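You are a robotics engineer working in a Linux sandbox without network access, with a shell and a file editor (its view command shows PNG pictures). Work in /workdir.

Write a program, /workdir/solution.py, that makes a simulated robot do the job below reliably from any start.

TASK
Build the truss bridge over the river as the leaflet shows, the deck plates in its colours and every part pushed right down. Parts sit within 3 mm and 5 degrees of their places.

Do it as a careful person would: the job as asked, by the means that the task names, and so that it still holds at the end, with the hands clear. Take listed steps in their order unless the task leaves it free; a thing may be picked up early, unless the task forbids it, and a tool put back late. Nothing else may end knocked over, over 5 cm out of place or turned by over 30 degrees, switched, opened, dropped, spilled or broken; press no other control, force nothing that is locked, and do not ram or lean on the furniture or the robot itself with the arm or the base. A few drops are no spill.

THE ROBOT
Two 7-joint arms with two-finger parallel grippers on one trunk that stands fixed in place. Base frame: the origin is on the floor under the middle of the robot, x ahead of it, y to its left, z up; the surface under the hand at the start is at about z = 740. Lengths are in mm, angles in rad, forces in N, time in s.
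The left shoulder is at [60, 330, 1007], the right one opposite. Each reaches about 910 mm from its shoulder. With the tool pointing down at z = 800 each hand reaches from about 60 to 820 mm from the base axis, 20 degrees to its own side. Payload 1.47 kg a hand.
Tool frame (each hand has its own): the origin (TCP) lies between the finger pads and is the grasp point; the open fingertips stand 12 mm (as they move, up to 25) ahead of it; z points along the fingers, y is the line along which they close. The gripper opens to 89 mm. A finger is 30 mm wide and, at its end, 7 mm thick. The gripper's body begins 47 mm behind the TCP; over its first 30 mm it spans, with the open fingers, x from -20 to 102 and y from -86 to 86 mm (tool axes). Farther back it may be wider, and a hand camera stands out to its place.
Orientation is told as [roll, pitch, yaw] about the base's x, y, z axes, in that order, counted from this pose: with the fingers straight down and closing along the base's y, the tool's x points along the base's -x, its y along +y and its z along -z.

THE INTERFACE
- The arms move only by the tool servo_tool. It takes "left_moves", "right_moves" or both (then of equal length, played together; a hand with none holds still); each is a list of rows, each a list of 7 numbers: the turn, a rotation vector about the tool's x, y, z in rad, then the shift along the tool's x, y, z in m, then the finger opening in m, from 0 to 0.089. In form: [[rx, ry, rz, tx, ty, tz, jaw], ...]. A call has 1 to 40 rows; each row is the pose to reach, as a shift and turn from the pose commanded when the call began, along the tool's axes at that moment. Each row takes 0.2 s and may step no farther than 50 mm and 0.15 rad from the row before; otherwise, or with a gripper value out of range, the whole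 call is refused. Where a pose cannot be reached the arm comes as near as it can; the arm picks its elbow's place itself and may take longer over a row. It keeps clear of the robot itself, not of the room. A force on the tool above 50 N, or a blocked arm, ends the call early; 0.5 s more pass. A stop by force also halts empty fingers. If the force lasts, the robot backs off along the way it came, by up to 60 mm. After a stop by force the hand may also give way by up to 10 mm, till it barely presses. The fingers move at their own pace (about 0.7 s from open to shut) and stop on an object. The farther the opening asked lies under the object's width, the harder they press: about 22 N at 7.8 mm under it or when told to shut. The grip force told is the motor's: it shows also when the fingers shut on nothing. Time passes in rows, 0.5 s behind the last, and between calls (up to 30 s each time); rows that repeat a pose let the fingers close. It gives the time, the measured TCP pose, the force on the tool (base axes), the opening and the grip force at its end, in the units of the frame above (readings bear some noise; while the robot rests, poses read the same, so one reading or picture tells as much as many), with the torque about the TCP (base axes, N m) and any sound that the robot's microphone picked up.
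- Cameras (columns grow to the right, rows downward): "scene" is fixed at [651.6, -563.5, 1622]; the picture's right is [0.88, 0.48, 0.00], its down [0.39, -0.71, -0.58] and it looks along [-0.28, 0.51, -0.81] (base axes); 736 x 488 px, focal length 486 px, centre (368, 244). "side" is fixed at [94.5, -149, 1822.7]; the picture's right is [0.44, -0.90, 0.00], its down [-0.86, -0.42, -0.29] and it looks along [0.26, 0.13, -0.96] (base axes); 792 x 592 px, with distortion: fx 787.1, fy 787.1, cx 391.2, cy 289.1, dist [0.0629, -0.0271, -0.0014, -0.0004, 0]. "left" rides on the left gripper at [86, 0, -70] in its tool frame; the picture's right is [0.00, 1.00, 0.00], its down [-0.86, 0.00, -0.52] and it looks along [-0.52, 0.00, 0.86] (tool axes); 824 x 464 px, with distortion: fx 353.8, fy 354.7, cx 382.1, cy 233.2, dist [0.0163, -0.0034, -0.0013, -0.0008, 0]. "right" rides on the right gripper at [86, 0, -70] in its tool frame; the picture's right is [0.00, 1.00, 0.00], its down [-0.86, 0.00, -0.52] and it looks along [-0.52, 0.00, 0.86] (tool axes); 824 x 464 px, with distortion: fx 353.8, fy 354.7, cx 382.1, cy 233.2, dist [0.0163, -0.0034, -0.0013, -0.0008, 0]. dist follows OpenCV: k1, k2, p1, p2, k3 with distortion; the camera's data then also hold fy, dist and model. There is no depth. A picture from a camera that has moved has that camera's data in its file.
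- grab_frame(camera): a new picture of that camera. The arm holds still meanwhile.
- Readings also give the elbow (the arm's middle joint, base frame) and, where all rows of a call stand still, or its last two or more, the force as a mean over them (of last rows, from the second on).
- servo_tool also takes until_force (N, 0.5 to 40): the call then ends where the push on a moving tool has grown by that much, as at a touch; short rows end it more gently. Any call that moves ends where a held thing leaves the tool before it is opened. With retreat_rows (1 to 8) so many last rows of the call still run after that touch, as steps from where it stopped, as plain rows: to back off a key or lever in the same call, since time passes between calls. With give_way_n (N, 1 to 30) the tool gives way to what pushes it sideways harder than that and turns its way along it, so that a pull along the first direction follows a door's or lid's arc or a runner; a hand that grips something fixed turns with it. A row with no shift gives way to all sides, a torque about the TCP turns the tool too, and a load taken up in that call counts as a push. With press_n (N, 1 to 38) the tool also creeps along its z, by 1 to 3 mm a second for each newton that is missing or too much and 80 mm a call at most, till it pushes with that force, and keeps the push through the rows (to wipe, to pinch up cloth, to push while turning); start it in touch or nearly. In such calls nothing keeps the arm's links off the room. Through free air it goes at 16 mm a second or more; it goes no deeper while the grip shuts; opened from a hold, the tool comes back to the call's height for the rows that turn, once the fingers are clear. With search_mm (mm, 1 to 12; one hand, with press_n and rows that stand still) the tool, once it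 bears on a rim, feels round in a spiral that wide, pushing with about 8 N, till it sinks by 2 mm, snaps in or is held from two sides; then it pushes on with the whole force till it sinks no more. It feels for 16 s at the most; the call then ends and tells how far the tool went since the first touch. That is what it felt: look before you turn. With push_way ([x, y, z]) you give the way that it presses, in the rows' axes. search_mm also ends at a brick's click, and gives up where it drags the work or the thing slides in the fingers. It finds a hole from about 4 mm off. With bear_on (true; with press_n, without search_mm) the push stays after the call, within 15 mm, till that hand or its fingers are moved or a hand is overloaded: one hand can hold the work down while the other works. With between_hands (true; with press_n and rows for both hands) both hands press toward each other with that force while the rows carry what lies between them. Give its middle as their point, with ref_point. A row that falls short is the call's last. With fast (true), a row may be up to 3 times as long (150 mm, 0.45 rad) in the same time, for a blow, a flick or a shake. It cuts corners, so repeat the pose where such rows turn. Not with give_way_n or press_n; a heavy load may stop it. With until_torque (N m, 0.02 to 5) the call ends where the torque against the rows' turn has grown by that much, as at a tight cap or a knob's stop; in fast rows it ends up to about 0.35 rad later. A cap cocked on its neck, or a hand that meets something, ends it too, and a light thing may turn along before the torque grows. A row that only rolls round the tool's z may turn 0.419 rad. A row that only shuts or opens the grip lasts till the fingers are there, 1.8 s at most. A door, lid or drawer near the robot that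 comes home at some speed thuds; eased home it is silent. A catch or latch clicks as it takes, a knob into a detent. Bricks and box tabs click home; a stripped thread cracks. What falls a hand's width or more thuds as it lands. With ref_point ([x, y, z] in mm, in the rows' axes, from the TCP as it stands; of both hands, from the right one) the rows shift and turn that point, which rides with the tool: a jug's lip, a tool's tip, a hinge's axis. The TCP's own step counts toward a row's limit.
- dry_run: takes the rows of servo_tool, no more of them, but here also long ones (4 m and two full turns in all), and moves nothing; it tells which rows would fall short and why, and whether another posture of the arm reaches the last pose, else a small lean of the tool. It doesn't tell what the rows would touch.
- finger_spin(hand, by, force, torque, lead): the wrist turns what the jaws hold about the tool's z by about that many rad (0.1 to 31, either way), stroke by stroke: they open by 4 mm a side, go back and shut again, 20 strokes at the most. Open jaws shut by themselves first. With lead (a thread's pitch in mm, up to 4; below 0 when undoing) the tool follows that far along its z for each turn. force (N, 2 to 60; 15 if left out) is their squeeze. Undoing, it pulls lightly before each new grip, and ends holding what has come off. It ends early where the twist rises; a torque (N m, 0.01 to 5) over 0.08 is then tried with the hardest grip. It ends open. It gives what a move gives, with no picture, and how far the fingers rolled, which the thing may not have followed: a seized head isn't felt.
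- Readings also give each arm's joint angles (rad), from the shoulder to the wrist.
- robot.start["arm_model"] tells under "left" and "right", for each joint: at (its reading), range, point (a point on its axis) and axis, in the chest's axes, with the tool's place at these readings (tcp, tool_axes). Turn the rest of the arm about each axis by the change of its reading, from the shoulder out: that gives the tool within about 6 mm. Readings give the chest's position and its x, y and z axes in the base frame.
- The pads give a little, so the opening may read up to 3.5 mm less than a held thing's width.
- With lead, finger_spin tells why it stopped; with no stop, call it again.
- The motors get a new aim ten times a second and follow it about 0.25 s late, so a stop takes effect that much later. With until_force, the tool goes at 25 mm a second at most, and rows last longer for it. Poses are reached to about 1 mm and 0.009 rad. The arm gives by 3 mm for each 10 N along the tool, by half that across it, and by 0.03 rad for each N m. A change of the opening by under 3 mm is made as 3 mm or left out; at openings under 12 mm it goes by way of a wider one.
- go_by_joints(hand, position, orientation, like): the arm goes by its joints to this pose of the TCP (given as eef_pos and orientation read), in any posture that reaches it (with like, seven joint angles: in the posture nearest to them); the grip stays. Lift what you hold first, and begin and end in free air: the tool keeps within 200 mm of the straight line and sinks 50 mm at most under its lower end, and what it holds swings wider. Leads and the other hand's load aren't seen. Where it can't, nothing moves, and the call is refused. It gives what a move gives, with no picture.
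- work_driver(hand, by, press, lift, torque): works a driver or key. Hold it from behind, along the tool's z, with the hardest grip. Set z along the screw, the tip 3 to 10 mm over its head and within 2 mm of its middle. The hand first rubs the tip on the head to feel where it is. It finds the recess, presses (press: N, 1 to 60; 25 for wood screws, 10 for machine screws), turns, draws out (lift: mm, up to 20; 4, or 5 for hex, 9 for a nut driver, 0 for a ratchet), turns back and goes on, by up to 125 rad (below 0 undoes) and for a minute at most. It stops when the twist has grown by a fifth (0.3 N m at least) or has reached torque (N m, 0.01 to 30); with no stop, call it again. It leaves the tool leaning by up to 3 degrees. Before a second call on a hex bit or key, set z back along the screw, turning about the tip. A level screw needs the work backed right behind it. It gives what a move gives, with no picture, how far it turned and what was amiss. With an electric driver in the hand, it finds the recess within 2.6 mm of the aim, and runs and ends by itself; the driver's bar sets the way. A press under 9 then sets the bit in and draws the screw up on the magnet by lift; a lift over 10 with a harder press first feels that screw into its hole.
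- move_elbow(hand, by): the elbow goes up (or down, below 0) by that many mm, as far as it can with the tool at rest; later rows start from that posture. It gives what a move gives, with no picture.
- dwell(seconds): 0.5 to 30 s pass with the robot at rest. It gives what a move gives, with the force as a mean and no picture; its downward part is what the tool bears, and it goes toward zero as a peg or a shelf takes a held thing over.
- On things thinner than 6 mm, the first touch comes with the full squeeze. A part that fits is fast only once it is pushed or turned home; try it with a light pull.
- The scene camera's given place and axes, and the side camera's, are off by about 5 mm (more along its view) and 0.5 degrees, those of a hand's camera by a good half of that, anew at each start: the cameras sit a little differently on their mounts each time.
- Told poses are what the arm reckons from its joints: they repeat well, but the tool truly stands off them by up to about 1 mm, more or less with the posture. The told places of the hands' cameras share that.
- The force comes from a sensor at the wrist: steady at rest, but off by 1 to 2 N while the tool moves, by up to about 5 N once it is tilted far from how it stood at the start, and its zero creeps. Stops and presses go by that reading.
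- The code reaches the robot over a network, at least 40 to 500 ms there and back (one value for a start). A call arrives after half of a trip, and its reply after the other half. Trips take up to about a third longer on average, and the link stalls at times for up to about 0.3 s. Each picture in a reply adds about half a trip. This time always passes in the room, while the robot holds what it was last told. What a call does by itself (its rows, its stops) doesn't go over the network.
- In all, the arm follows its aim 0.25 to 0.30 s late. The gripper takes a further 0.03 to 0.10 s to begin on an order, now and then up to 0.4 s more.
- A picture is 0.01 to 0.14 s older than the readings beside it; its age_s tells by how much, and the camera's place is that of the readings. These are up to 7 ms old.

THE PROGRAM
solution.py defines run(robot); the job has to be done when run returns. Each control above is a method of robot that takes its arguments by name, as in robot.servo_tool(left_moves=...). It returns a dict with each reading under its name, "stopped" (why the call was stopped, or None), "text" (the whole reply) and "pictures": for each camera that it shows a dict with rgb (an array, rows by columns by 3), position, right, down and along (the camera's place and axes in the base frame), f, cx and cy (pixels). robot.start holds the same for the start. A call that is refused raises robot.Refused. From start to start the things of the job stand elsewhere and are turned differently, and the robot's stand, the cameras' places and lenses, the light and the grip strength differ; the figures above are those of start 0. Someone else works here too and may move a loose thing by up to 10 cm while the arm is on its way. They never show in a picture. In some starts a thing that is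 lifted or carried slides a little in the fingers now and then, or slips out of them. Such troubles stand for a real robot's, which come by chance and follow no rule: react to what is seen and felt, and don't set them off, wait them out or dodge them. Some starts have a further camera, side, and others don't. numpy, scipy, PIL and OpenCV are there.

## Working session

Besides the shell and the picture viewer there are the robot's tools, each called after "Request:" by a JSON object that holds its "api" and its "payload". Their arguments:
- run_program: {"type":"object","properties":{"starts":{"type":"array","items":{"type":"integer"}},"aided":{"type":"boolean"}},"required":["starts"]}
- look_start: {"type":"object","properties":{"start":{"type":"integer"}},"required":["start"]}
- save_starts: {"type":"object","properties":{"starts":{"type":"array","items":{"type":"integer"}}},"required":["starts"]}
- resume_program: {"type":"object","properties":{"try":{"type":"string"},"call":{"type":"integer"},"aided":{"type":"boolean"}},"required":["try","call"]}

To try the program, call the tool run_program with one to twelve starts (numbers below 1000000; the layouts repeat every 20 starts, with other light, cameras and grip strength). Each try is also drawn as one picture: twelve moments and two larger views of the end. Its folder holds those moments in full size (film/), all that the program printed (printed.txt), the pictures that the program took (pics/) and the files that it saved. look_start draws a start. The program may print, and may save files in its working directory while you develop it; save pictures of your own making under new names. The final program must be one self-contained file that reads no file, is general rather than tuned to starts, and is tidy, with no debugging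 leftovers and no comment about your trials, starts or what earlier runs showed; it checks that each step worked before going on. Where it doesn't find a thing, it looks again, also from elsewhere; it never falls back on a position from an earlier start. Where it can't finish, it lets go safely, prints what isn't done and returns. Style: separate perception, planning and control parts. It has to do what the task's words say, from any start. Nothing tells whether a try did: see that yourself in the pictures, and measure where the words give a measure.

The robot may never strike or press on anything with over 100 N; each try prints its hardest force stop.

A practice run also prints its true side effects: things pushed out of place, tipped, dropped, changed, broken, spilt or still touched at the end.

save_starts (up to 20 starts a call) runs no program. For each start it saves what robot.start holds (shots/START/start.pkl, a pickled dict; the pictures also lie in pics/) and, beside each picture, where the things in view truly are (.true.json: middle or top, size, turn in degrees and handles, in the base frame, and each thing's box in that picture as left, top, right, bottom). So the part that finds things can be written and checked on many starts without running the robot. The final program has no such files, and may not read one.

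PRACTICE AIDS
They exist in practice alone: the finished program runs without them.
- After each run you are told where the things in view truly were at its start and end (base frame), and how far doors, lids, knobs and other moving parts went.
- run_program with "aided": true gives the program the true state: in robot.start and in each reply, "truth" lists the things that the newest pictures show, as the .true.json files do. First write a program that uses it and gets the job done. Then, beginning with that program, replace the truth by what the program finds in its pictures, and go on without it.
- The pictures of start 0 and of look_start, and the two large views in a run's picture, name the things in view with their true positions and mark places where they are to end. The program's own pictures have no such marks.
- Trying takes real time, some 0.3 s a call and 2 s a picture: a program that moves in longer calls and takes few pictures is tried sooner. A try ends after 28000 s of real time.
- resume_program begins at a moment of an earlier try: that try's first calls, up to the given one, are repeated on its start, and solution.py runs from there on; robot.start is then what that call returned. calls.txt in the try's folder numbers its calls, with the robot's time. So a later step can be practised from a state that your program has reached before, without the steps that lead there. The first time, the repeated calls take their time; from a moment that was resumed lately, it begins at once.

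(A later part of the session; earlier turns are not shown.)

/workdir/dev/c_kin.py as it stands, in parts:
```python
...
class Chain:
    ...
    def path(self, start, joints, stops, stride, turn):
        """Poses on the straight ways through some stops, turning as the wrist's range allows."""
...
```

Request:
{"api": "run_program", "payload": {"starts": [532,533,534,535,536,537,538,539,542,545,546,556], "aided": false}}

```text
start 532: the program ran to its end; ended at 570 s after 335 calls; force stops 0; side effects: none; picture: runs/029_start532/film.png
truly, at the start (base frame, mm): bridge pier middle [480.0, 205.0, 780.0], turned -84.0 degrees; bridge pier middle [546.0, -266.0, 781.0], turned 52.0 degrees; pegged girder middle [319.0, 10.0, 760.0], turned -90.0 degrees; deck plate middle [419.0, -440.0, 745.0], turned 44.0 degrees; deck plate middle [329.0, 347.0, 756.0], turned -169.0 degrees; deck plate middle [422.0, 377.0, 756.0], turned 175.0 degrees; deck plate middle [584.0, -362.0, 756.0], turned -13.0 degrees; deck plate middle [381.0, -271.0, 756.0], turned 93.0 degrees; deck plate middle [584.0, 293.0, 756.0], turned -22.0 degrees; side truss middle [523.0, 10.0, 798.0], turned -90.0 degrees; side truss middle [573.0, 10.0, 798.0], turned -90.0 degrees; notched tie middle [377.0, 216.0, 759.0], turned -60.0 degrees; notched tie middle [347.0, 286.0, 759.0], turned -81.0 degrees; notched tie middle [292.0, -177.0, 759.0], turned 47.0 degrees; river base middle [420.0, 10.0, 758.0], turned -90.0 degrees; bridge project board middle [445.0, 10.0, 752.0], turned -90.0 degrees
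truly, at the end (base frame, mm): bridge pier middle [420.0, 115.0, 785.0], turned -90.0 degrees; bridge pier middle [421.0, -95.0, 785.0], turned 90.0 degrees; pegged girder middle [420.0, 10.0, 814.0], turned -90.0 degrees; deck plate middle [420.0, -99.0, 820.0], turned 90.0 degrees; deck plate middle [420.0, 76.0, 820.0], turned 90.0 degrees; deck plate middle [420.0, 32.0, 820.0], turned 90.0 degrees; deck plate middle [420.0, -12.0, 820.0], turned 90.0 degrees; deck plate middle [420.0, -56.0, 820.0], turned 90.0 degrees; deck plate middle [420.0, 120.0, 820.0], turned 91.0 degrees; side truss middle [390.0, 10.0, 839.0], turned -90.0 degrees; side truss middle [451.0, 11.0, 839.0], turned -90.0 degrees; notched tie middle [420.0, 86.0, 882.0], turned -90.0 degrees; notched tie middle [420.0, 10.0, 882.0], turned -90.0 degrees; notched tie middle [420.0, -65.0, 882.0], turned 90.0 degrees; red plug middle [546.0, -519.0, 747.0], turned -1.0 degrees; green plug middle [516.0, -619.0, 747.0], turned -1.0 degrees
The bridge is built.

start 533: the program ran to its end; ended at 650 s after 332 calls; force stops 0; side effects: none; picture: runs/029_start533/film.png
truly, at the start (base frame, mm): bridge pier middle [534.0, 376.0, 780.0], turned -176.0 degrees; bridge pier middle [549.0, -219.0, 780.0], turned -55.0 degrees; pegged girder middle [258.0, -6.0, 760.0], turned 81.0 degrees; deck plate middle [377.0, -298.0, 756.0], turned -163.0 degrees; deck plate middle [281.0, 431.0, 756.0], turned -146.0 degrees; deck plate middle [358.0, 422.0, 756.0], turned 136.0 degrees; deck plate middle [408.0, -417.0, 745.0], turned -170.0 degrees; deck plate middle [305.0, -336.0, 752.0], turned -76.0 degrees; deck plate middle [442.0, 370.0, 756.0], turned -169.0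 degrees; side truss middle [473.0, 60.0, 798.0], turned -90.0 degrees; side truss middle [523.0, 60.0, 798.0], turned -90.0 degrees; notched tie middle [320.0, 278.0, 759.0], turned -90.0 degrees; notched tie middle [331.0, 335.0, 759.0], turned -114.0 degrees; notched tie middle [351.0, -192.0, 759.0], turned -177.0 degrees; river base middle [370.0, 60.0, 758.0], turned -90.0 degrees; bridge project board middle [395.0, 60.0, 752.0], turned -90.0 degrees
truly, at the end (base frame, mm): bridge pier middle [370.0, 165.0, 785.0], turned 90.0 degrees; bridge pier middle [371.0, -45.0, 785.0], turned -90.0 degrees; pegged girder middle [370.0, 61.0, 814.0], turned 90.0 degrees; deck plate middle [370.0, -49.0, 820.0], turned -91.0 degrees; deck plate middle [370.0, 127.0, 820.0], turned 89.0 degrees; deck plate middle [370.0, 83.0, 820.0], turned 90.0 degrees; deck plate middle [370.0, 38.0, 820.0], turned -91.0 degrees; deck plate middle [370.0, -6.0, 820.0], turned -91.0 degrees; deck plate middle [370.0, 171.0, 820.0], turned 90.0 degrees; side truss middle [340.0, 60.0, 839.0], turned -90.0 degrees; side truss middle [402.0, 59.0, 839.0], turned -90.0 degrees; notched tie middle [371.0, 134.0, 882.0], turned -90.0 degrees; notched tie middle [370.0, 60.0, 882.0], turned -90.0 degrees; notched tie middle [371.0, -16.0, 882.0], turned -90.0 degrees; red plug middle [496.0, -469.0, 747.0], turned -1.0 degrees; green plug middle [466.0, -569.0, 747.0], turned -1.0 degrees
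The bridge is built.

start 534: the program ran to its end; ended at 850 s after 433 calls; force stops 0; side effects: none; picture: runs/029_start534/film.png
truly, at the start (base frame, mm): bridge pier middle [470.0, 195.0, 782.0], turned -90.0 degrees; bridge pier middle [391.0, -307.0, 780.0], turned 25.0 degrees; pegged girder middle [253.0, 9.0, 760.0], turned 85.0 degrees; deck plate middle [389.0, -466.0, 745.0], turned -142.0 degrees; deck plate middle [305.0, 295.0, 756.0], turned -90.0 degrees; deck plate middle [390.0, 311.0, 756.0], turned 6.0 degrees; deck plate middle [543.0, -355.0, 756.0], turned 54.0 degrees; deck plate middle [295.0, -336.0, 756.0], turned 38.0 degrees; deck plate middle [455.0, 300.0, 756.0], turned 171.0 degrees; side truss middle [473.0, -40.0, 798.0], turned -90.0 degrees; side truss middle [523.0, -40.0, 798.0], turned -90.0 degrees; notched tie middle [576.0, 287.0, 746.0], turned -179.0 degrees; notched tie middle [307.0, 195.0, 759.0], turned -45.0 degrees; notched tie middle [286.0, -250.0, 759.0], turned 116.0 degrees; river base middle [370.0, -40.0, 758.0], turned -90.0 degrees; bridge project board middle [395.0, -40.0, 752.0], turned -90.0 degrees
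truly, at the end (base frame, mm): bridge pier middle [370.0, 65.0, 785.0], turned -90.0 degrees; bridge pier middle [371.0, -145.0, 785.0], turned 90.0 degrees; pegged girder middle [371.0, -39.0, 814.0], turned 90.0 degrees; deck plate middle [371.0, -149.0, 820.0], turned -90.0 degrees; deck plate middle [370.0, 26.0, 820.0], turned -90.0 degrees; deck plate middle [371.0, -17.0, 820.0], turned -90.0 degrees; deck plate middle [371.0, -61.0, 820.0], turned 90.0 degrees; deck plate middle [372.0, -105.0, 820.0], turned 90.0 degrees; deck plate middle [371.0, 70.0, 820.0], turned 90.0 degrees; side truss middle [340.0, -40.0, 839.0], turned -90.0 degrees; side truss middle [402.0, -39.0, 839.0], turned -90.0 degrees; notched tie middle [370.0, -40.0, 882.0], turned -89.0 degrees; notched tie middle [370.0, 35.0, 882.0], turned -89.0 degrees; notched tie middle [371.0, -115.0, 882.0], turned 91.0 degrees; red plug middle [496.0, -569.0, 747.0], turned -1.0 degrees; folded blue t-shirt middle [580.0, 501.0, 771.0], turned -89.0 degrees
The part slipped out of the fingers.
The part slipped out of the fingers.
The bridge is built.

start 535: the program ran to its end; ended at 705 s after 377 calls; force stops 0; side effects: none; picture: runs/029_start535/film.png
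truly, at the start (base frame, mm): bridge pier middle [396.0, 274.0, 781.0], turned 130.0 degrees; bridge pier middle [560.0, -375.0, 756.0], turned 89.0 degrees; pegged girder middle [269.0, 60.0, 760.0], turned -90.0 degrees; deck plate middle [323.0, -165.0, 756.0], turned -82.0 degrees; deck plate middle [283.0, 407.0, 756.0], turned -134.0 degrees; deck plate middle [358.0, 360.0, 756.0], turned 71.0 degrees; deck plate middle [380.0, -314.0, 756.0], turned 172.0 degrees; deck plate middle [272.0, -393.0, 745.0], turned 119.0 degrees; deck plate middle [470.0, 419.0, 756.0], turned 4.0 degrees; side truss middle [473.0, 60.0, 798.0], turned -90.0 degrees; side truss middle [523.0, 60.0, 798.0], turned -90.0 degrees; notched tie middle [527.0, 344.0, 759.0], turned 72.0 degrees; notched tie middle [292.0, 275.0, 759.0], turned -99.0 degrees; notched tie middle [233.0, -244.0, 757.0], turned -138.0 degrees; river base middle [370.0, 60.0, 758.0], turned -90.0 degrees; bridge project board middle [395.0, 60.0, 752.0], turned -90.0 degrees
truly, at the end (base frame, mm): bridge pier middle [370.0, 165.0, 785.0], turned 90.0 degrees; bridge pier middle [370.0, -45.0, 785.0], turned 90.0 degrees; pegged girder middle [370.0, 59.0, 814.0], turned -90.0 degrees; deck plate middle [370.0, -51.0, 820.0], turned -90.0 degrees; deck plate middle [370.0, 125.0, 820.0], turned 90.0 degrees; deck plate middle [370.0, 82.0, 820.0], turned 90.0 degrees; deck plate middle [370.0, 37.0, 820.0], turned -90.0 degrees; deck plate middle [370.0, -7.0, 820.0], turned 90.0 degrees; deck plate middle [370.0, 169.0, 820.0], turned -89.0 degrees; side truss middle [339.0, 60.0, 839.0], turned -90.0 degrees; side truss middle [401.0, 60.0, 839.0], turned -90.0 degrees; notched tie middle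 [370.0, 60.0, 882.0], turned 90.0 degrees; notched tie middle [370.0, 135.0, 882.0], turned -90.0 degrees; notched tie middle [370.0, -15.0, 882.0], turned 90.0 degrees; red plug middle [496.0, -469.0, 747.0], turned -1.0 degrees; green plug middle [466.0, -569.0, 747.0], turned -1.0 degrees
The bridge is built.

start 536: the program ran to its end; ended at 644 s after 371 calls; force stops 0; side effects: none; picture: runs/029_start536/film.png
truly, at the start (base frame, mm): bridge pier middle [620.0, 245.0, 782.0], turned -90.0 degrees; bridge pier middle [674.0, -191.0, 780.0], turned -165.0 degrees; pegged girder middle [398.0, -3.0, 760.0], turned -96.0 degrees; deck plate middle [547.0, -292.0, 756.0], turned -130.0 degrees; deck plate middle [439.0, 369.0, 756.0], turned 51.0 degrees; deck plate middle [545.0, 345.0, 756.0], turned -90.0 degrees; deck plate middle [632.0, -426.0, 745.0], turned 10.0 degrees; deck plate middle [384.0, -309.0, 754.0], turned -156.0 degrees; deck plate middle [786.0, 326.0, 745.0], turned -71.0 degrees; side truss middle [623.0, 10.0, 798.0], turned -90.0 degrees; side truss middle [673.0, 10.0, 798.0], turned -90.0 degrees; notched tie middle [470.0, 228.0, 759.0], turned -90.0 degrees; notched tie middle [635.0, 318.0, 759.0], turned -132.0 degrees; notched tie middle [367.0, -212.0, 746.0], turned 8.0 degrees; river base middle [520.0, 10.0, 758.0], turned -90.0 degrees; bridge project board middle [545.0, 10.0, 752.0], turned -90.0 degrees
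truly, at the end (base frame, mm): bridge pier middle [520.0, 115.0, 785.0], turned -90.0 degrees; bridge pier middle [520.0, -95.0, 785.0], turned -90.0 degrees; pegged girder middle [520.0, 9.0, 814.0], turned -90.0 degrees; deck plate middle [520.0, -101.0, 820.0], turned -90.0 degrees; deck plate middle [520.0, 75.0, 820.0], turned 90.0 degrees; deck plate middle [521.0, 31.0, 820.0], turned -89.0 degrees; deck plate middle [520.0, -12.0, 820.0], turned 90.0 degrees; deck plate middle [520.0, -56.0, 820.0], turned -90.0 degrees; deck plate middle [520.0, 119.0, 820.0], turned -90.0 degrees; side truss middle [489.0, 9.0, 839.0], turned -90.0 degrees; side truss middle [551.0, 10.0, 839.0], turned -90.0 degrees; notched tie middle [520.0, 84.0, 882.0], turned -89.0 degrees; notched tie middle [520.0, 10.0, 882.0], turned -89.0 degrees; notched tie middle [520.0, -66.0, 882.0], turned 91.0 degrees; red plug middle [646.0, -518.0, 747.0], turned -1.0 degrees; green plug middle [616.0, -619.0, 747.0], turned -1.0 degrees
The bridge is built.

start 537: the program ran to its end; ended at 599 s after 338 calls; force stops 0; side effects: none; picture: runs/029_start537/film.png
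truly, at the start (base frame, mm): bridge pier middle [526.0, 397.0, 780.0], turned -5.0 degrees; bridge pier middle [520.0, -175.0, 782.0], turned -90.0 degrees; pegged girder middle [319.0, 60.0, 760.0], turned -90.0 degrees; deck plate middle [473.0, -241.0, 756.0], turned -120.0 degrees; deck plate middle [355.0, 395.0, 756.0], turned -90.0 degrees; deck plate middle [445.0, 395.0, 756.0], turned -90.0 degrees; deck plate middle [640.0, -269.0, 745.0], turned -18.0 degrees; deck plate middle [409.0, -151.0, 756.0], turned -130.0 degrees; deck plate middle [614.0, 319.0, 753.0], turned 72.0 degrees; side truss middle [523.0, 60.0, 798.0], turned -90.0 degrees; side truss middle [573.0, 60.0, 798.0], turned -90.0 degrees; notched tie middle [331.0, 266.0, 759.0], turned 97.0 degrees; notched tie middle [416.0, 333.0, 759.0], turned -69.0 degrees; notched tie middle [495.0, -353.0, 748.0], turned 86.0 degrees; river base middle [420.0, 60.0, 758.0], turned -90.0 degrees; bridge project board middle [445.0, 60.0, 752.0], turned -90.0 degrees
truly, at the end (base frame, mm): bridge pier middle [421.0, 164.0, 785.0], turned -90.0 degrees; bridge pier middle [421.0, -46.0, 785.0], turned -90.0 degrees; pegged girder middle [420.0, 58.0, 814.0], turned -90.0 degrees; deck plate middle [420.0, -51.0, 820.0], turned -90.0 degrees; deck plate middle [421.0, 125.0, 820.0], turned -89.0 degrees; deck plate middle [421.0, 81.0, 820.0], turned -90.0 degrees; deck plate middle [420.0, 37.0, 820.0], turned 90.0 degrees; deck plate middle [420.0, -8.0, 820.0], turned -90.0 degrees; deck plate middle [420.0, 169.0, 820.0], turned 90.0 degrees; side truss middle [390.0, 59.0, 839.0], turned -90.0 degrees; side truss middle [452.0, 60.0, 839.0], turned -90.0 degrees; notched tie middle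 [421.0, 135.0, 882.0], turned 91.0 degrees; notched tie middle [421.0, -15.0, 882.0], turned -89.0 degrees; notched tie middle [420.0, 60.0, 882.0], turned 90.0 degrees; red plug middle [546.0, -469.0, 747.0], turned -1.0 degrees; green plug middle [516.0, -569.0, 747.0], turned -1.0 degrees
The bridge is built.

start 538: the program ran to its end; ended at 587 s after 347 calls; force stops 0; side effects: none; picture: runs/029_start538/film.png
truly, at the start (base frame, mm): bridge pier middle [636.0, 359.0, 769.0], turned 19.0 degrees; bridge pier middle [303.0, -290.0, 780.0], turned -19.0 degrees; pegged girder middle [319.0, 60.0, 760.0], turned -90.0 degrees; deck plate middle [419.0, -403.0, 745.0], turned -177.0 degrees; deck plate middle [347.0, 329.0, 756.0], turned 43.0 degrees; deck plate middle [439.0, 421.0, 756.0], turned -177.0 degrees; deck plate middle [533.0, -311.0, 756.0], turned -52.0 degrees; deck plate middle [318.0, -163.0, 756.0], turned -140.0 degrees; deck plate middle [562.0, 373.0, 756.0], turned 168.0 degrees; side truss middle [523.0, 60.0, 798.0], turned -90.0 degrees; side truss middle [573.0, 60.0, 798.0], turned -90.0 degrees; notched tie middle [541.0, 246.0, 759.0], turned 52.0 degrees; notched tie middle [451.0, 341.0, 759.0], turned -80.0 degrees; notched tie middle [408.0, -175.0, 759.0], turned 28.0 degrees; river base middle [420.0, 60.0, 758.0], turned -90.0 degrees; bridge project board middle [445.0, 60.0, 752.0], turned -90.0 degrees
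truly, at the end (base frame, mm): bridge pier middle [421.0, 165.0, 785.0], turned -90.0 degrees; bridge pier middle [420.0, -45.0, 785.0], turned 90.0 degrees; pegged girder middle [420.0, 60.0, 814.0], turned -90.0 degrees; deck plate middle [420.0, -50.0, 820.0], turned -90.0 degrees; deck plate middle [420.0, 126.0, 820.0], turned 89.0 degrees; deck plate middle [420.0, 81.0, 820.0], turned 90.0 degrees; deck plate middle [420.0, 37.0, 820.0], turned -90.0 degrees; deck plate middle [420.0, -7.0, 820.0], turned -90.0 degrees; deck plate middle [420.0, 170.0, 820.0], turned 90.0 degrees; side truss middle [389.0, 60.0, 839.0], turned -90.0 degrees; side truss middle [451.0, 60.0, 839.0], turned -90.0 degrees; notched tie middle [421.0, 135.0, 882.0], turned 90.0 degrees; notched tie middle [420.0, 60.0, 882.0], turned -90.0 degrees; notched tie middle [420.0, -15.0, 882.0], turned 90.0 degrees; red plug middle [546.0, -469.0, 747.0], turned -1.0 degrees; green plug middle [516.0, -569.0, 747.0], turned -1.0 degrees
The part slipped out of the fingers.
The bridge is built.

start 539: the program ran to its end; ended at 711 s after 385 calls; force stops 0; side effects: none; picture: runs/029_start539/film.png
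truly, at the start (base frame, mm): bridge pier middle [702.0, 403.0, 756.0], turned 164.0 degrees; bridge pier middle [526.0, -308.0, 769.0], turned -119.0 degrees; pegged girder middle [369.0, 110.0, 760.0], turned -90.0 degrees; deck plate middle [522.0, -197.0, 756.0], turned 26.0 degrees; deck plate middle [405.0, 445.0, 756.0], turned -90.0 degrees; deck plate middle [481.0, 461.0, 756.0], turned 51.0 degrees; deck plate middle [606.0, -181.0, 756.0], turned 93.0 degrees; deck plate middle [349.0, -235.0, 756.0], turned -64.0 degrees; deck plate middle [566.0, 473.0, 756.0], turned -143.0 degrees; side truss middle [573.0, 110.0, 798.0], turned -90.0 degrees; side truss middle [623.0, 110.0, 798.0], turned -90.0 degrees; notched tie middle [405.0, 337.0, 759.0], turned 101.0 degrees; notched tie middle [490.0, 327.0, 759.0], turned 175.0 degrees; notched tie middle [471.0, -109.0, 759.0], turned 98.0 degrees; river base middle [470.0, 110.0, 758.0], turned -90.0 degrees; bridge project board middle [495.0, 110.0, 752.0], turned -90.0 degrees
truly, at the end (base frame, mm): bridge pier middle [471.0, 214.0, 785.0], turned 90.0 degrees; bridge pier middle [470.0, 4.0, 785.0], turned -90.0 degrees; pegged girder middle [470.0, 110.0, 814.0], turned -90.0 degrees; deck plate middle [471.0, 0.0, 820.0], turned 90.0 degrees; deck plate middle [471.0, 175.0, 820.0], turned -90.0 degrees; deck plate middle [471.0, 132.0, 820.0], turned 89.0 degrees; deck plate middle [470.0, 88.0, 820.0], turned 90.0 degrees; deck plate middle [471.0, 44.0, 820.0], turned -90.0 degrees; deck plate middle [470.0, 219.0, 820.0], turned -90.0 degrees; side truss middle [440.0, 110.0, 839.0], turned -90.0 degrees; side truss middle [502.0, 109.0, 839.0], turned -90.0 degrees; notched tie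 middle [471.0, 110.0, 882.0], turned 89.0 degrees; notched tie middle [471.0, 185.0, 882.0], turned 89.0 degrees; notched tie middle [470.0, 35.0, 882.0], turned 89.0 degrees; red plug middle [596.0, -419.0, 747.0], turned -1.0 degrees; green plug middle [566.0, -519.0, 747.0], turned -1.0 degrees
The bridge is built.

start 542: the program ran to its end; ended at 642 s after 350 calls; force stops 0; side effects: none; picture: runs/029_start542/film.png
truly, at the start (base frame, mm): bridge pier middle [497.0, 259.0, 780.0], turned -84.0 degrees; bridge pier middle [264.0, -231.0, 780.0], turned -24.0 degrees; pegged girder middle [269.0, 60.0, 760.0], turned -90.0 degrees; deck plate middle [387.0, -146.0, 756.0], turned -49.0 degrees; deck plate middle [326.0, 424.0, 756.0], turned -101.0 degrees; deck plate middle [395.0, 395.0, 756.0], turned -90.0 degrees; deck plate middle [426.0, -310.0, 756.0], turned 89.0 degrees; deck plate middle [338.0, -333.0, 752.0], turned 84.0 degrees; deck plate middle [521.0, 421.0, 756.0], turned 40.0 degrees; side truss middle [473.0, 60.0, 798.0], turned -90.0 degrees; side truss middle [523.0, 60.0, 798.0], turned -90.0 degrees; notched tie middle [320.0, 278.0, 759.0], turned -90.0 degrees; notched tie middle [320.0, 327.0, 759.0], turned -90.0 degrees; notched tie middle [250.0, -336.0, 748.0], turned 71.0 degrees; bridge leaflet middle [675.0, 107.0, 873.0], turned -91.0 degrees; river base middle [370.0, 60.0, 758.0], turned -90.0 degrees
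truly, at the end (base frame, mm): bridge pier middle [369.0, 165.0, 785.0], turned -90.0 degrees; bridge pier middle [370.0, -45.0, 785.0], turned -90.0 degrees; pegged girder middle [370.0, 59.0, 814.0], turned -90.0 degrees; deck plate middle [371.0, -51.0, 820.0], turned -90.0 degrees; deck plate middle [369.0, 125.0, 820.0], turned -90.0 degrees; deck plate middle [370.0, 81.0, 820.0], turned -90.0 degrees; deck plate middle [370.0, 37.0, 820.0], turned 90.0 degrees; deck plate middle [370.0, -7.0, 820.0], turned -90.0 degrees; deck plate middle [370.0, 169.0, 820.0], turned 90.0 degrees; side truss middle [338.0, 60.0, 839.0], turned -90.0 degrees; side truss middle [400.0, 59.0, 839.0], turned -90.0 degrees; notched tie middle [370.0, 135.0, 882.0], turned -90.0 degrees; notched tie middle [369.0, 59.0, 882.0], turned -90.0 degrees; notched tie middle [370.0, -15.0, 882.0], turned -90.0 degrees; red plug middle [496.0, -469.0, 747.0], turned -1.0 degrees; green plug middle [466.0, -569.0, 747.0], turned -1.0 degrees
The bridge is built.

start 545: the program ran to its end; ended at 657 s after 352 calls; force stops 0; side effects: none; picture: runs/029_start545/film.png
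truly, at the start (base frame, mm): bridge pier middle [546.0, 341.0, 780.0], turned -93.0 degrees; bridge pier middle [467.0, -354.0, 770.0], turned -146.0 degrees; pegged girder middle [234.0, 80.0, 758.0], turned -90.0 degrees; deck plate middle [400.0, -193.0, 756.0], turned -23.0 degrees; deck plate middle [305.0, 395.0, 756.0], turned -90.0 degrees; deck plate middle [383.0, 361.0, 756.0], turned -112.0 degrees; deck plate middle [507.0, -241.0, 756.0], turned -77.0 degrees; deck plate middle [370.0, -383.0, 745.0], turned -159.0 degrees; deck plate middle [466.0, 439.0, 756.0], turned -75.0 degrees; side truss middle [473.0, 60.0, 798.0], turned -90.0 degrees; side truss middle [523.0, 60.0, 798.0], turned -90.0 degrees; notched tie middle [306.0, 276.0, 759.0], turned 123.0 degrees; notched tie middle [454.0, 251.0, 759.0], turned 107.0 degrees; notched tie middle [272.0, -354.0, 748.0], turned -56.0 degrees; river base middle [370.0, 60.0, 758.0], turned -90.0 degrees; bridge project board middle [395.0, 60.0, 752.0], turned -90.0 degrees
truly, at the end (base frame, mm): bridge pier middle [370.0, 166.0, 785.0], turned -90.0 degrees; bridge pier middle [370.0, -44.0, 785.0], turned -90.0 degrees; pegged girder middle [370.0, 61.0, 814.0], turned -90.0 degrees; deck plate middle [369.0, -50.0, 820.0], turned 89.0 degrees; deck plate middle [369.0, 127.0, 820.0], turned -90.0 degrees; deck plate middle [369.0, 83.0, 820.0], turned -90.0 degrees; deck plate middle [369.0, 38.0, 820.0], turned -90.0 degrees; deck plate middle [370.0, -5.0, 820.0], turned -90.0 degrees; deck plate middle [370.0, 171.0, 820.0], turned -90.0 degrees; side truss middle [339.0, 60.0, 839.0], turned -90.0 degrees; side truss middle [401.0, 60.0, 839.0], turned -90.0 degrees; notched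 tie middle [370.0, -15.0, 882.0], turned 90.0 degrees; notched tie middle [371.0, 135.0, 882.0], turned 90.0 degrees; notched tie middle [371.0, 60.0, 882.0], turned 90.0 degrees; red plug middle [496.0, -469.0, 747.0], turned -1.0 degrees; green plug middle [466.0, -569.0, 747.0], turned -1.0 degrees
The fingers did not close on the plate.
The bridge is built.

start 546: the program ran to its end; ended at 686 s after 394 calls; force stops 0; side effects: none; picture: runs/029_start546/film.png
truly, at the start (base frame, mm): bridge pier middle [409.0, 262.0, 767.0], turned -87.0 degrees; bridge pier middle [367.0, -266.0, 767.0], turned -40.0 degrees; pegged girder middle [269.0, -40.0, 760.0], turned -90.0 degrees; deck plate middle [421.0, -489.0, 745.0], turned -3.0 degrees; deck plate middle [305.0, 295.0, 756.0], turned -90.0 degrees; deck plate middle [400.0, 338.0, 756.0], turned -41.0 degrees; deck plate middle [541.0, -373.0, 756.0], turned 156.0 degrees; deck plate middle [250.0, -484.0, 745.0], turned 12.0 degrees; deck plate middle [518.0, 299.0, 756.0], turned 134.0 degrees; side truss middle [473.0, -40.0, 798.0], turned -90.0 degrees; side truss middle [523.0, -40.0, 798.0], turned -90.0 degrees; notched tie middle [378.0, 150.0, 759.0], turned 84.0 degrees; notched tie middle [299.0, 223.0, 759.0], turned -76.0 degrees; notched tie middle [486.0, -460.0, 754.0], turned -168.0 degrees; red plug middle [496.0, -569.0, 747.0], turned -1.0 degrees; bridge leaflet middle [671.0, 0.0, 873.0], turned -90.0 degrees
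truly, at the end (base frame, mm): bridge pier middle [369.0, 65.0, 785.0], turned 90.0 degrees; bridge pier middle [370.0, -145.0, 785.0], turned -90.0 degrees; pegged girder middle [370.0, -41.0, 814.0], turned -90.0 degrees; deck plate middle [370.0, -150.0, 820.0], turned 90.0 degrees; deck plate middle [370.0, 25.0, 820.0], turned -90.0 degrees; deck plate middle [370.0, -18.0, 820.0], turned -90.0 degrees; deck plate middle [371.0, -62.0, 820.0], turned -89.0 degrees; deck plate middle [371.0, -106.0, 820.0], turned 91.0 degrees; deck plate middle [369.0, 70.0, 820.0], turned 90.0 degrees; side truss middle [339.0, -40.0, 839.0], turned -90.0 degrees; side truss middle [401.0, -40.0, 839.0], turned -90.0 degrees; notched tie middle [370.0, -39.0, 882.0], turned -90.0 degrees; notched tie middle [370.0, 35.0, 882.0], turned -90.0 degrees; notched tie middle [370.0, -115.0, 882.0], turned -90.0 degrees; red plug middle [496.0, -569.0, 747.0], turned -1.0 degrees; folded blue t-shirt middle [580.0, 501.0, 771.0], turned -89.0 degrees
The bridge is built.

start 556: the program ran to its end; ended at 652 s after 375 calls; force stops 0; side effects: none; picture: runs/029_start556/film.png
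truly, at the start (base frame, mm): bridge pier middle [620.0, 245.0, 782.0], turned -90.0 degrees; bridge pier middle [674.0, -191.0, 780.0], turned -165.0 degrees; pegged girder middle [398.0, -3.0, 760.0], turned -96.0 degrees; deck plate middle [547.0, -292.0, 756.0], turned -130.0 degrees; deck plate middle [439.0, 369.0, 756.0], turned 51.0 degrees; deck plate middle [545.0, 345.0, 756.0], turned -90.0 degrees; deck plate middle [632.0, -426.0, 745.0], turned 10.0 degrees; deck plate middle [384.0, -309.0, 754.0], turned -156.0 degrees; deck plate middle [786.0, 326.0, 745.0], turned -71.0 degrees; side truss middle [623.0, 10.0, 798.0], turned -90.0 degrees; side truss middle [673.0, 10.0, 798.0], turned -90.0 degrees; notched tie middle [470.0, 228.0, 759.0], turned -90.0 degrees; notched tie middle [635.0, 318.0, 759.0], turned -132.0 degrees; notched tie middle [367.0, -212.0, 746.0], turned 8.0 degrees; river base middle [520.0, 10.0, 758.0], turned -90.0 degrees; bridge project board middle [545.0, 10.0, 752.0], turned -90.0 degrees
truly, at the end (base frame, mm): bridge pier middle [519.0, 115.0, 785.0], turned -89.0 degrees; bridge pier middle [520.0, -95.0, 785.0], turned -89.0 degrees; pegged girder middle [519.0, 10.0, 814.0], turned -90.0 degrees; deck plate middle [519.0, -100.0, 820.0], turned -88.0 degrees; deck plate middle [518.0, 76.0, 820.0], turned 90.0 degrees; deck plate middle [519.0, 32.0, 820.0], turned -89.0 degrees; deck plate middle [519.0, -12.0, 820.0], turned 90.0 degrees; deck plate middle [519.0, -56.0, 820.0], turned -89.0 degrees; deck plate middle [519.0, 120.0, 820.0], turned -89.0 degrees; side truss middle [489.0, 10.0, 839.0], turned -90.0 degrees; side truss middle [551.0, 11.0, 839.0], turned -90.0 degrees; notched tie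 middle [519.0, 85.0, 882.0], turned -89.0 degrees; notched tie middle [520.0, 11.0, 882.0], turned -89.0 degrees; notched tie middle [520.0, -64.0, 882.0], turned 91.0 degrees; red plug middle [646.0, -518.0, 747.0], turned -1.0 degrees; green plug middle [616.0, -619.0, 747.0], turned -1.0 degrees
The bridge is built.
```

```bash
cd /workdir && python - <<'E'
import cv2, glob, numpy as np
ims=[]
for d in sorted(glob.glob('runs/028_start*')+glob.glob('runs/029_start*')):
    f=sorted(glob.glob(d+'/film/*.png'))[-1]; im=cv2.imread(f)
    c=cv2.resize(im[70:330,170:430],(300,300),interpolation=cv2.INTER_CUBIC)
    cv2.putText(c,d[-3:],(4,20),0,0.7,(0,0,255),2); ims.append(c)
cv2.imwrite('v/a.png',np.vstack([np.hstack(ims[i:i+6]) for i in range(0,24,6)]))
E
cat runs/028_start*/printed.txt runs/029_start*/printed.txt | sort | uniq -c; for d in runs/028_start520 runs/029_start556; do cmp $d/solution.py solution.py && echo same; done; grep -n -E "open\(|imwrite|pickle|truth|_DROPS" solution.py
```

```text
     24 The bridge is built.
      2 The fingers did not close on the pier.
      2 The fingers did not close on the plate.
      1 The fingers met something on their way to the plate.
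      8 The part slipped out of the fingers.
same
same
```

View /workdir/v/a.png

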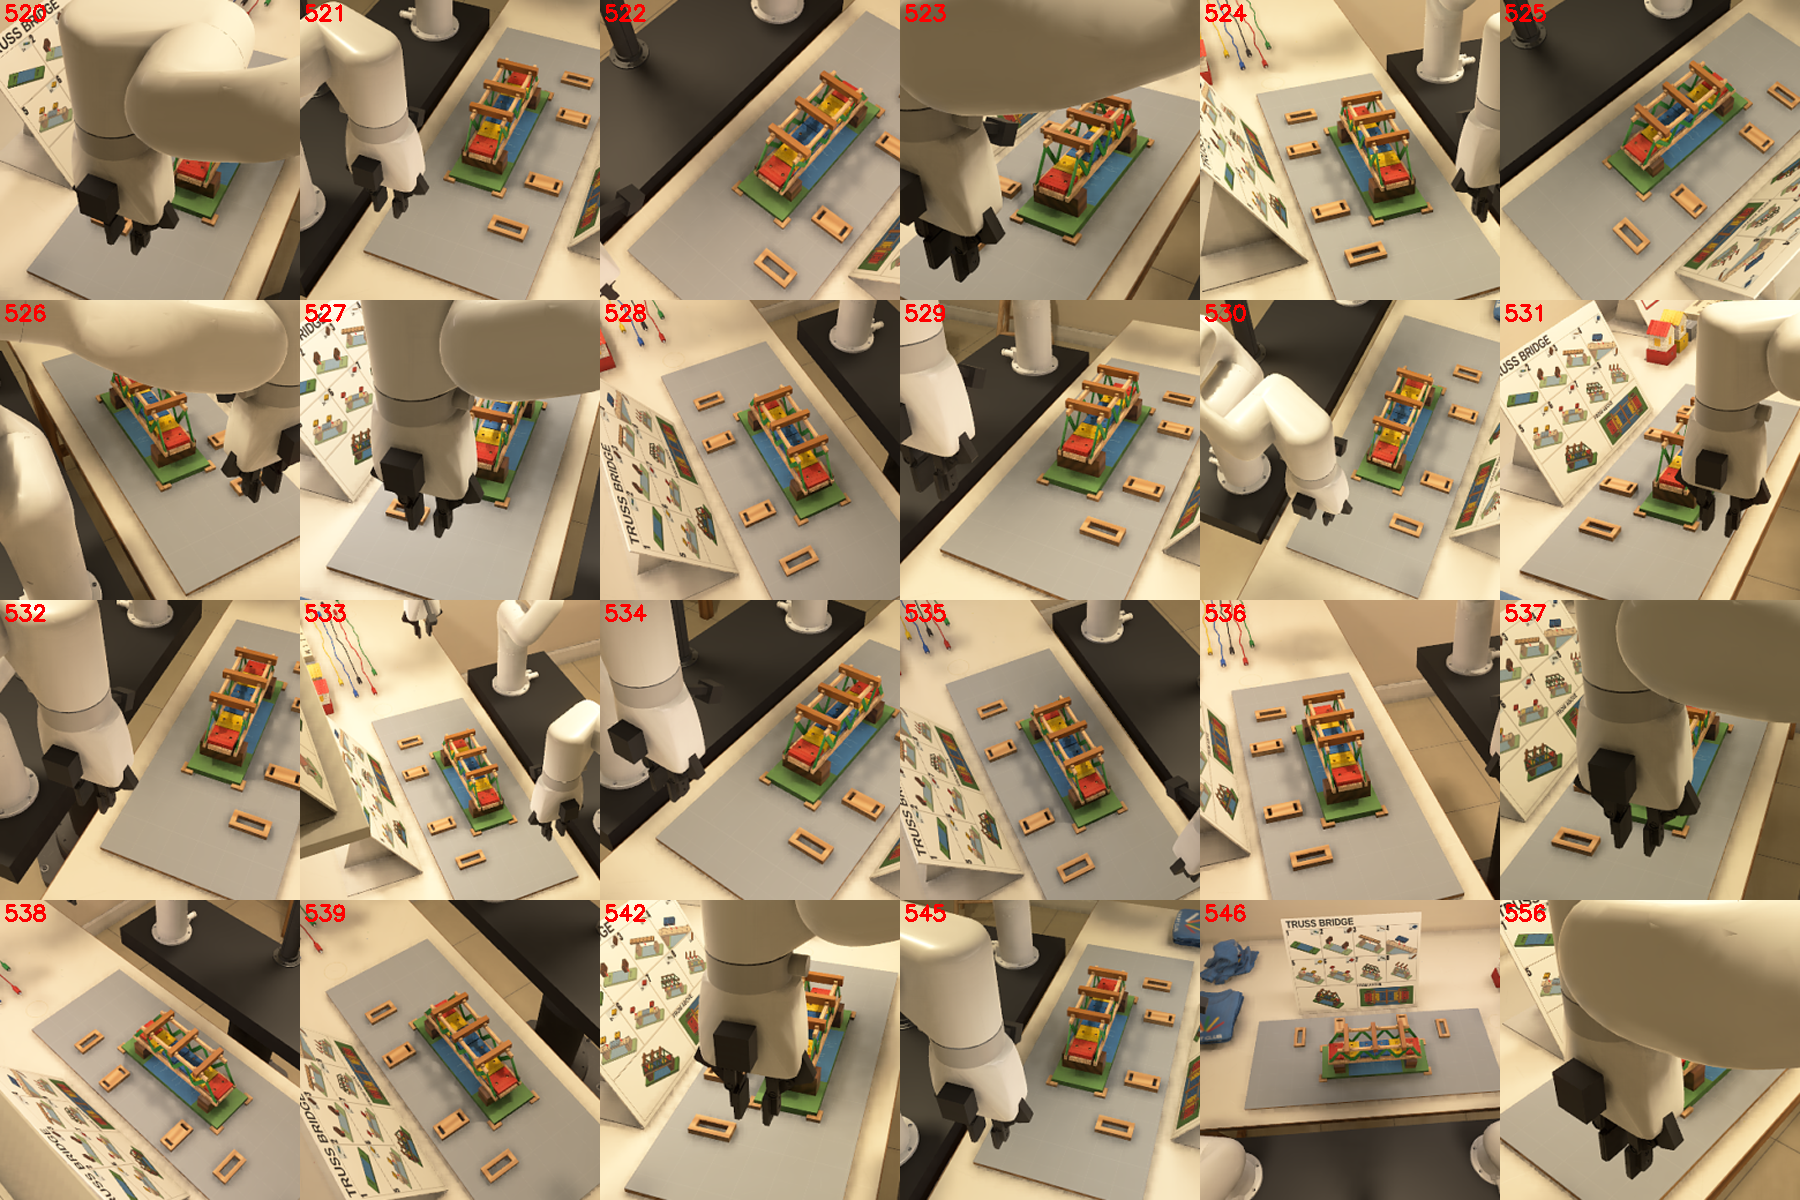

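```bash
cd /workdir && python - <<'E'
import cv2, glob, os, numpy as np
ims=[]
for s in (520,523,526,527,531,537,542,556):
    d=glob.glob(f'runs/02[89]_start{s}')[0]
    f=sorted(glob.glob(d+'/pics/*.png'),key=lambda f:int(os.path.basename(f).split('_')[0]))[-1]
    c=cv2.resize(cv2.imread(f),(618,348)); cv2.putText(c,str(s),(4,22),0,0.8,(0,0,255),2); ims.append(c)
ims.append(np.zeros_like(ims[0]))
cv2.imwrite('v/a.png',np.vstack([np.hstack(ims[i:i+3]) for i in range(0,9,3)]))
E
```

```text
(no output)
```

View /workdir/v/a.png

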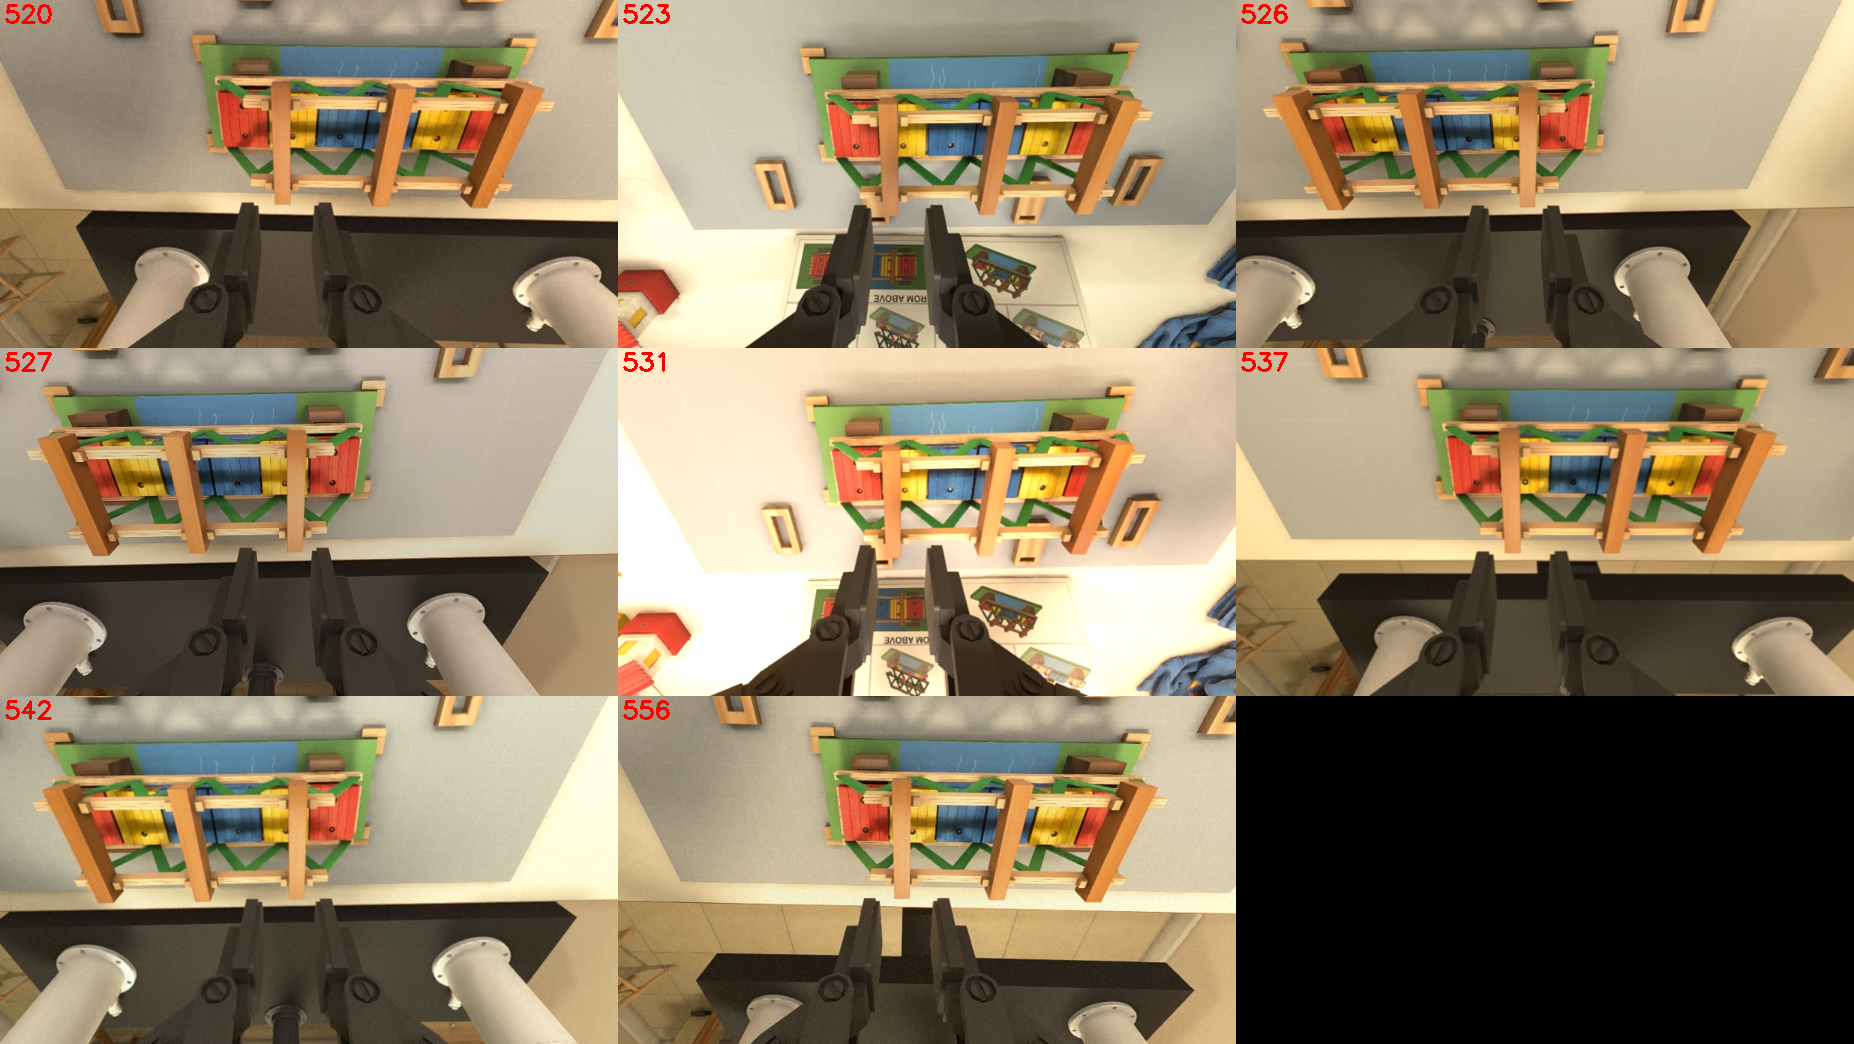

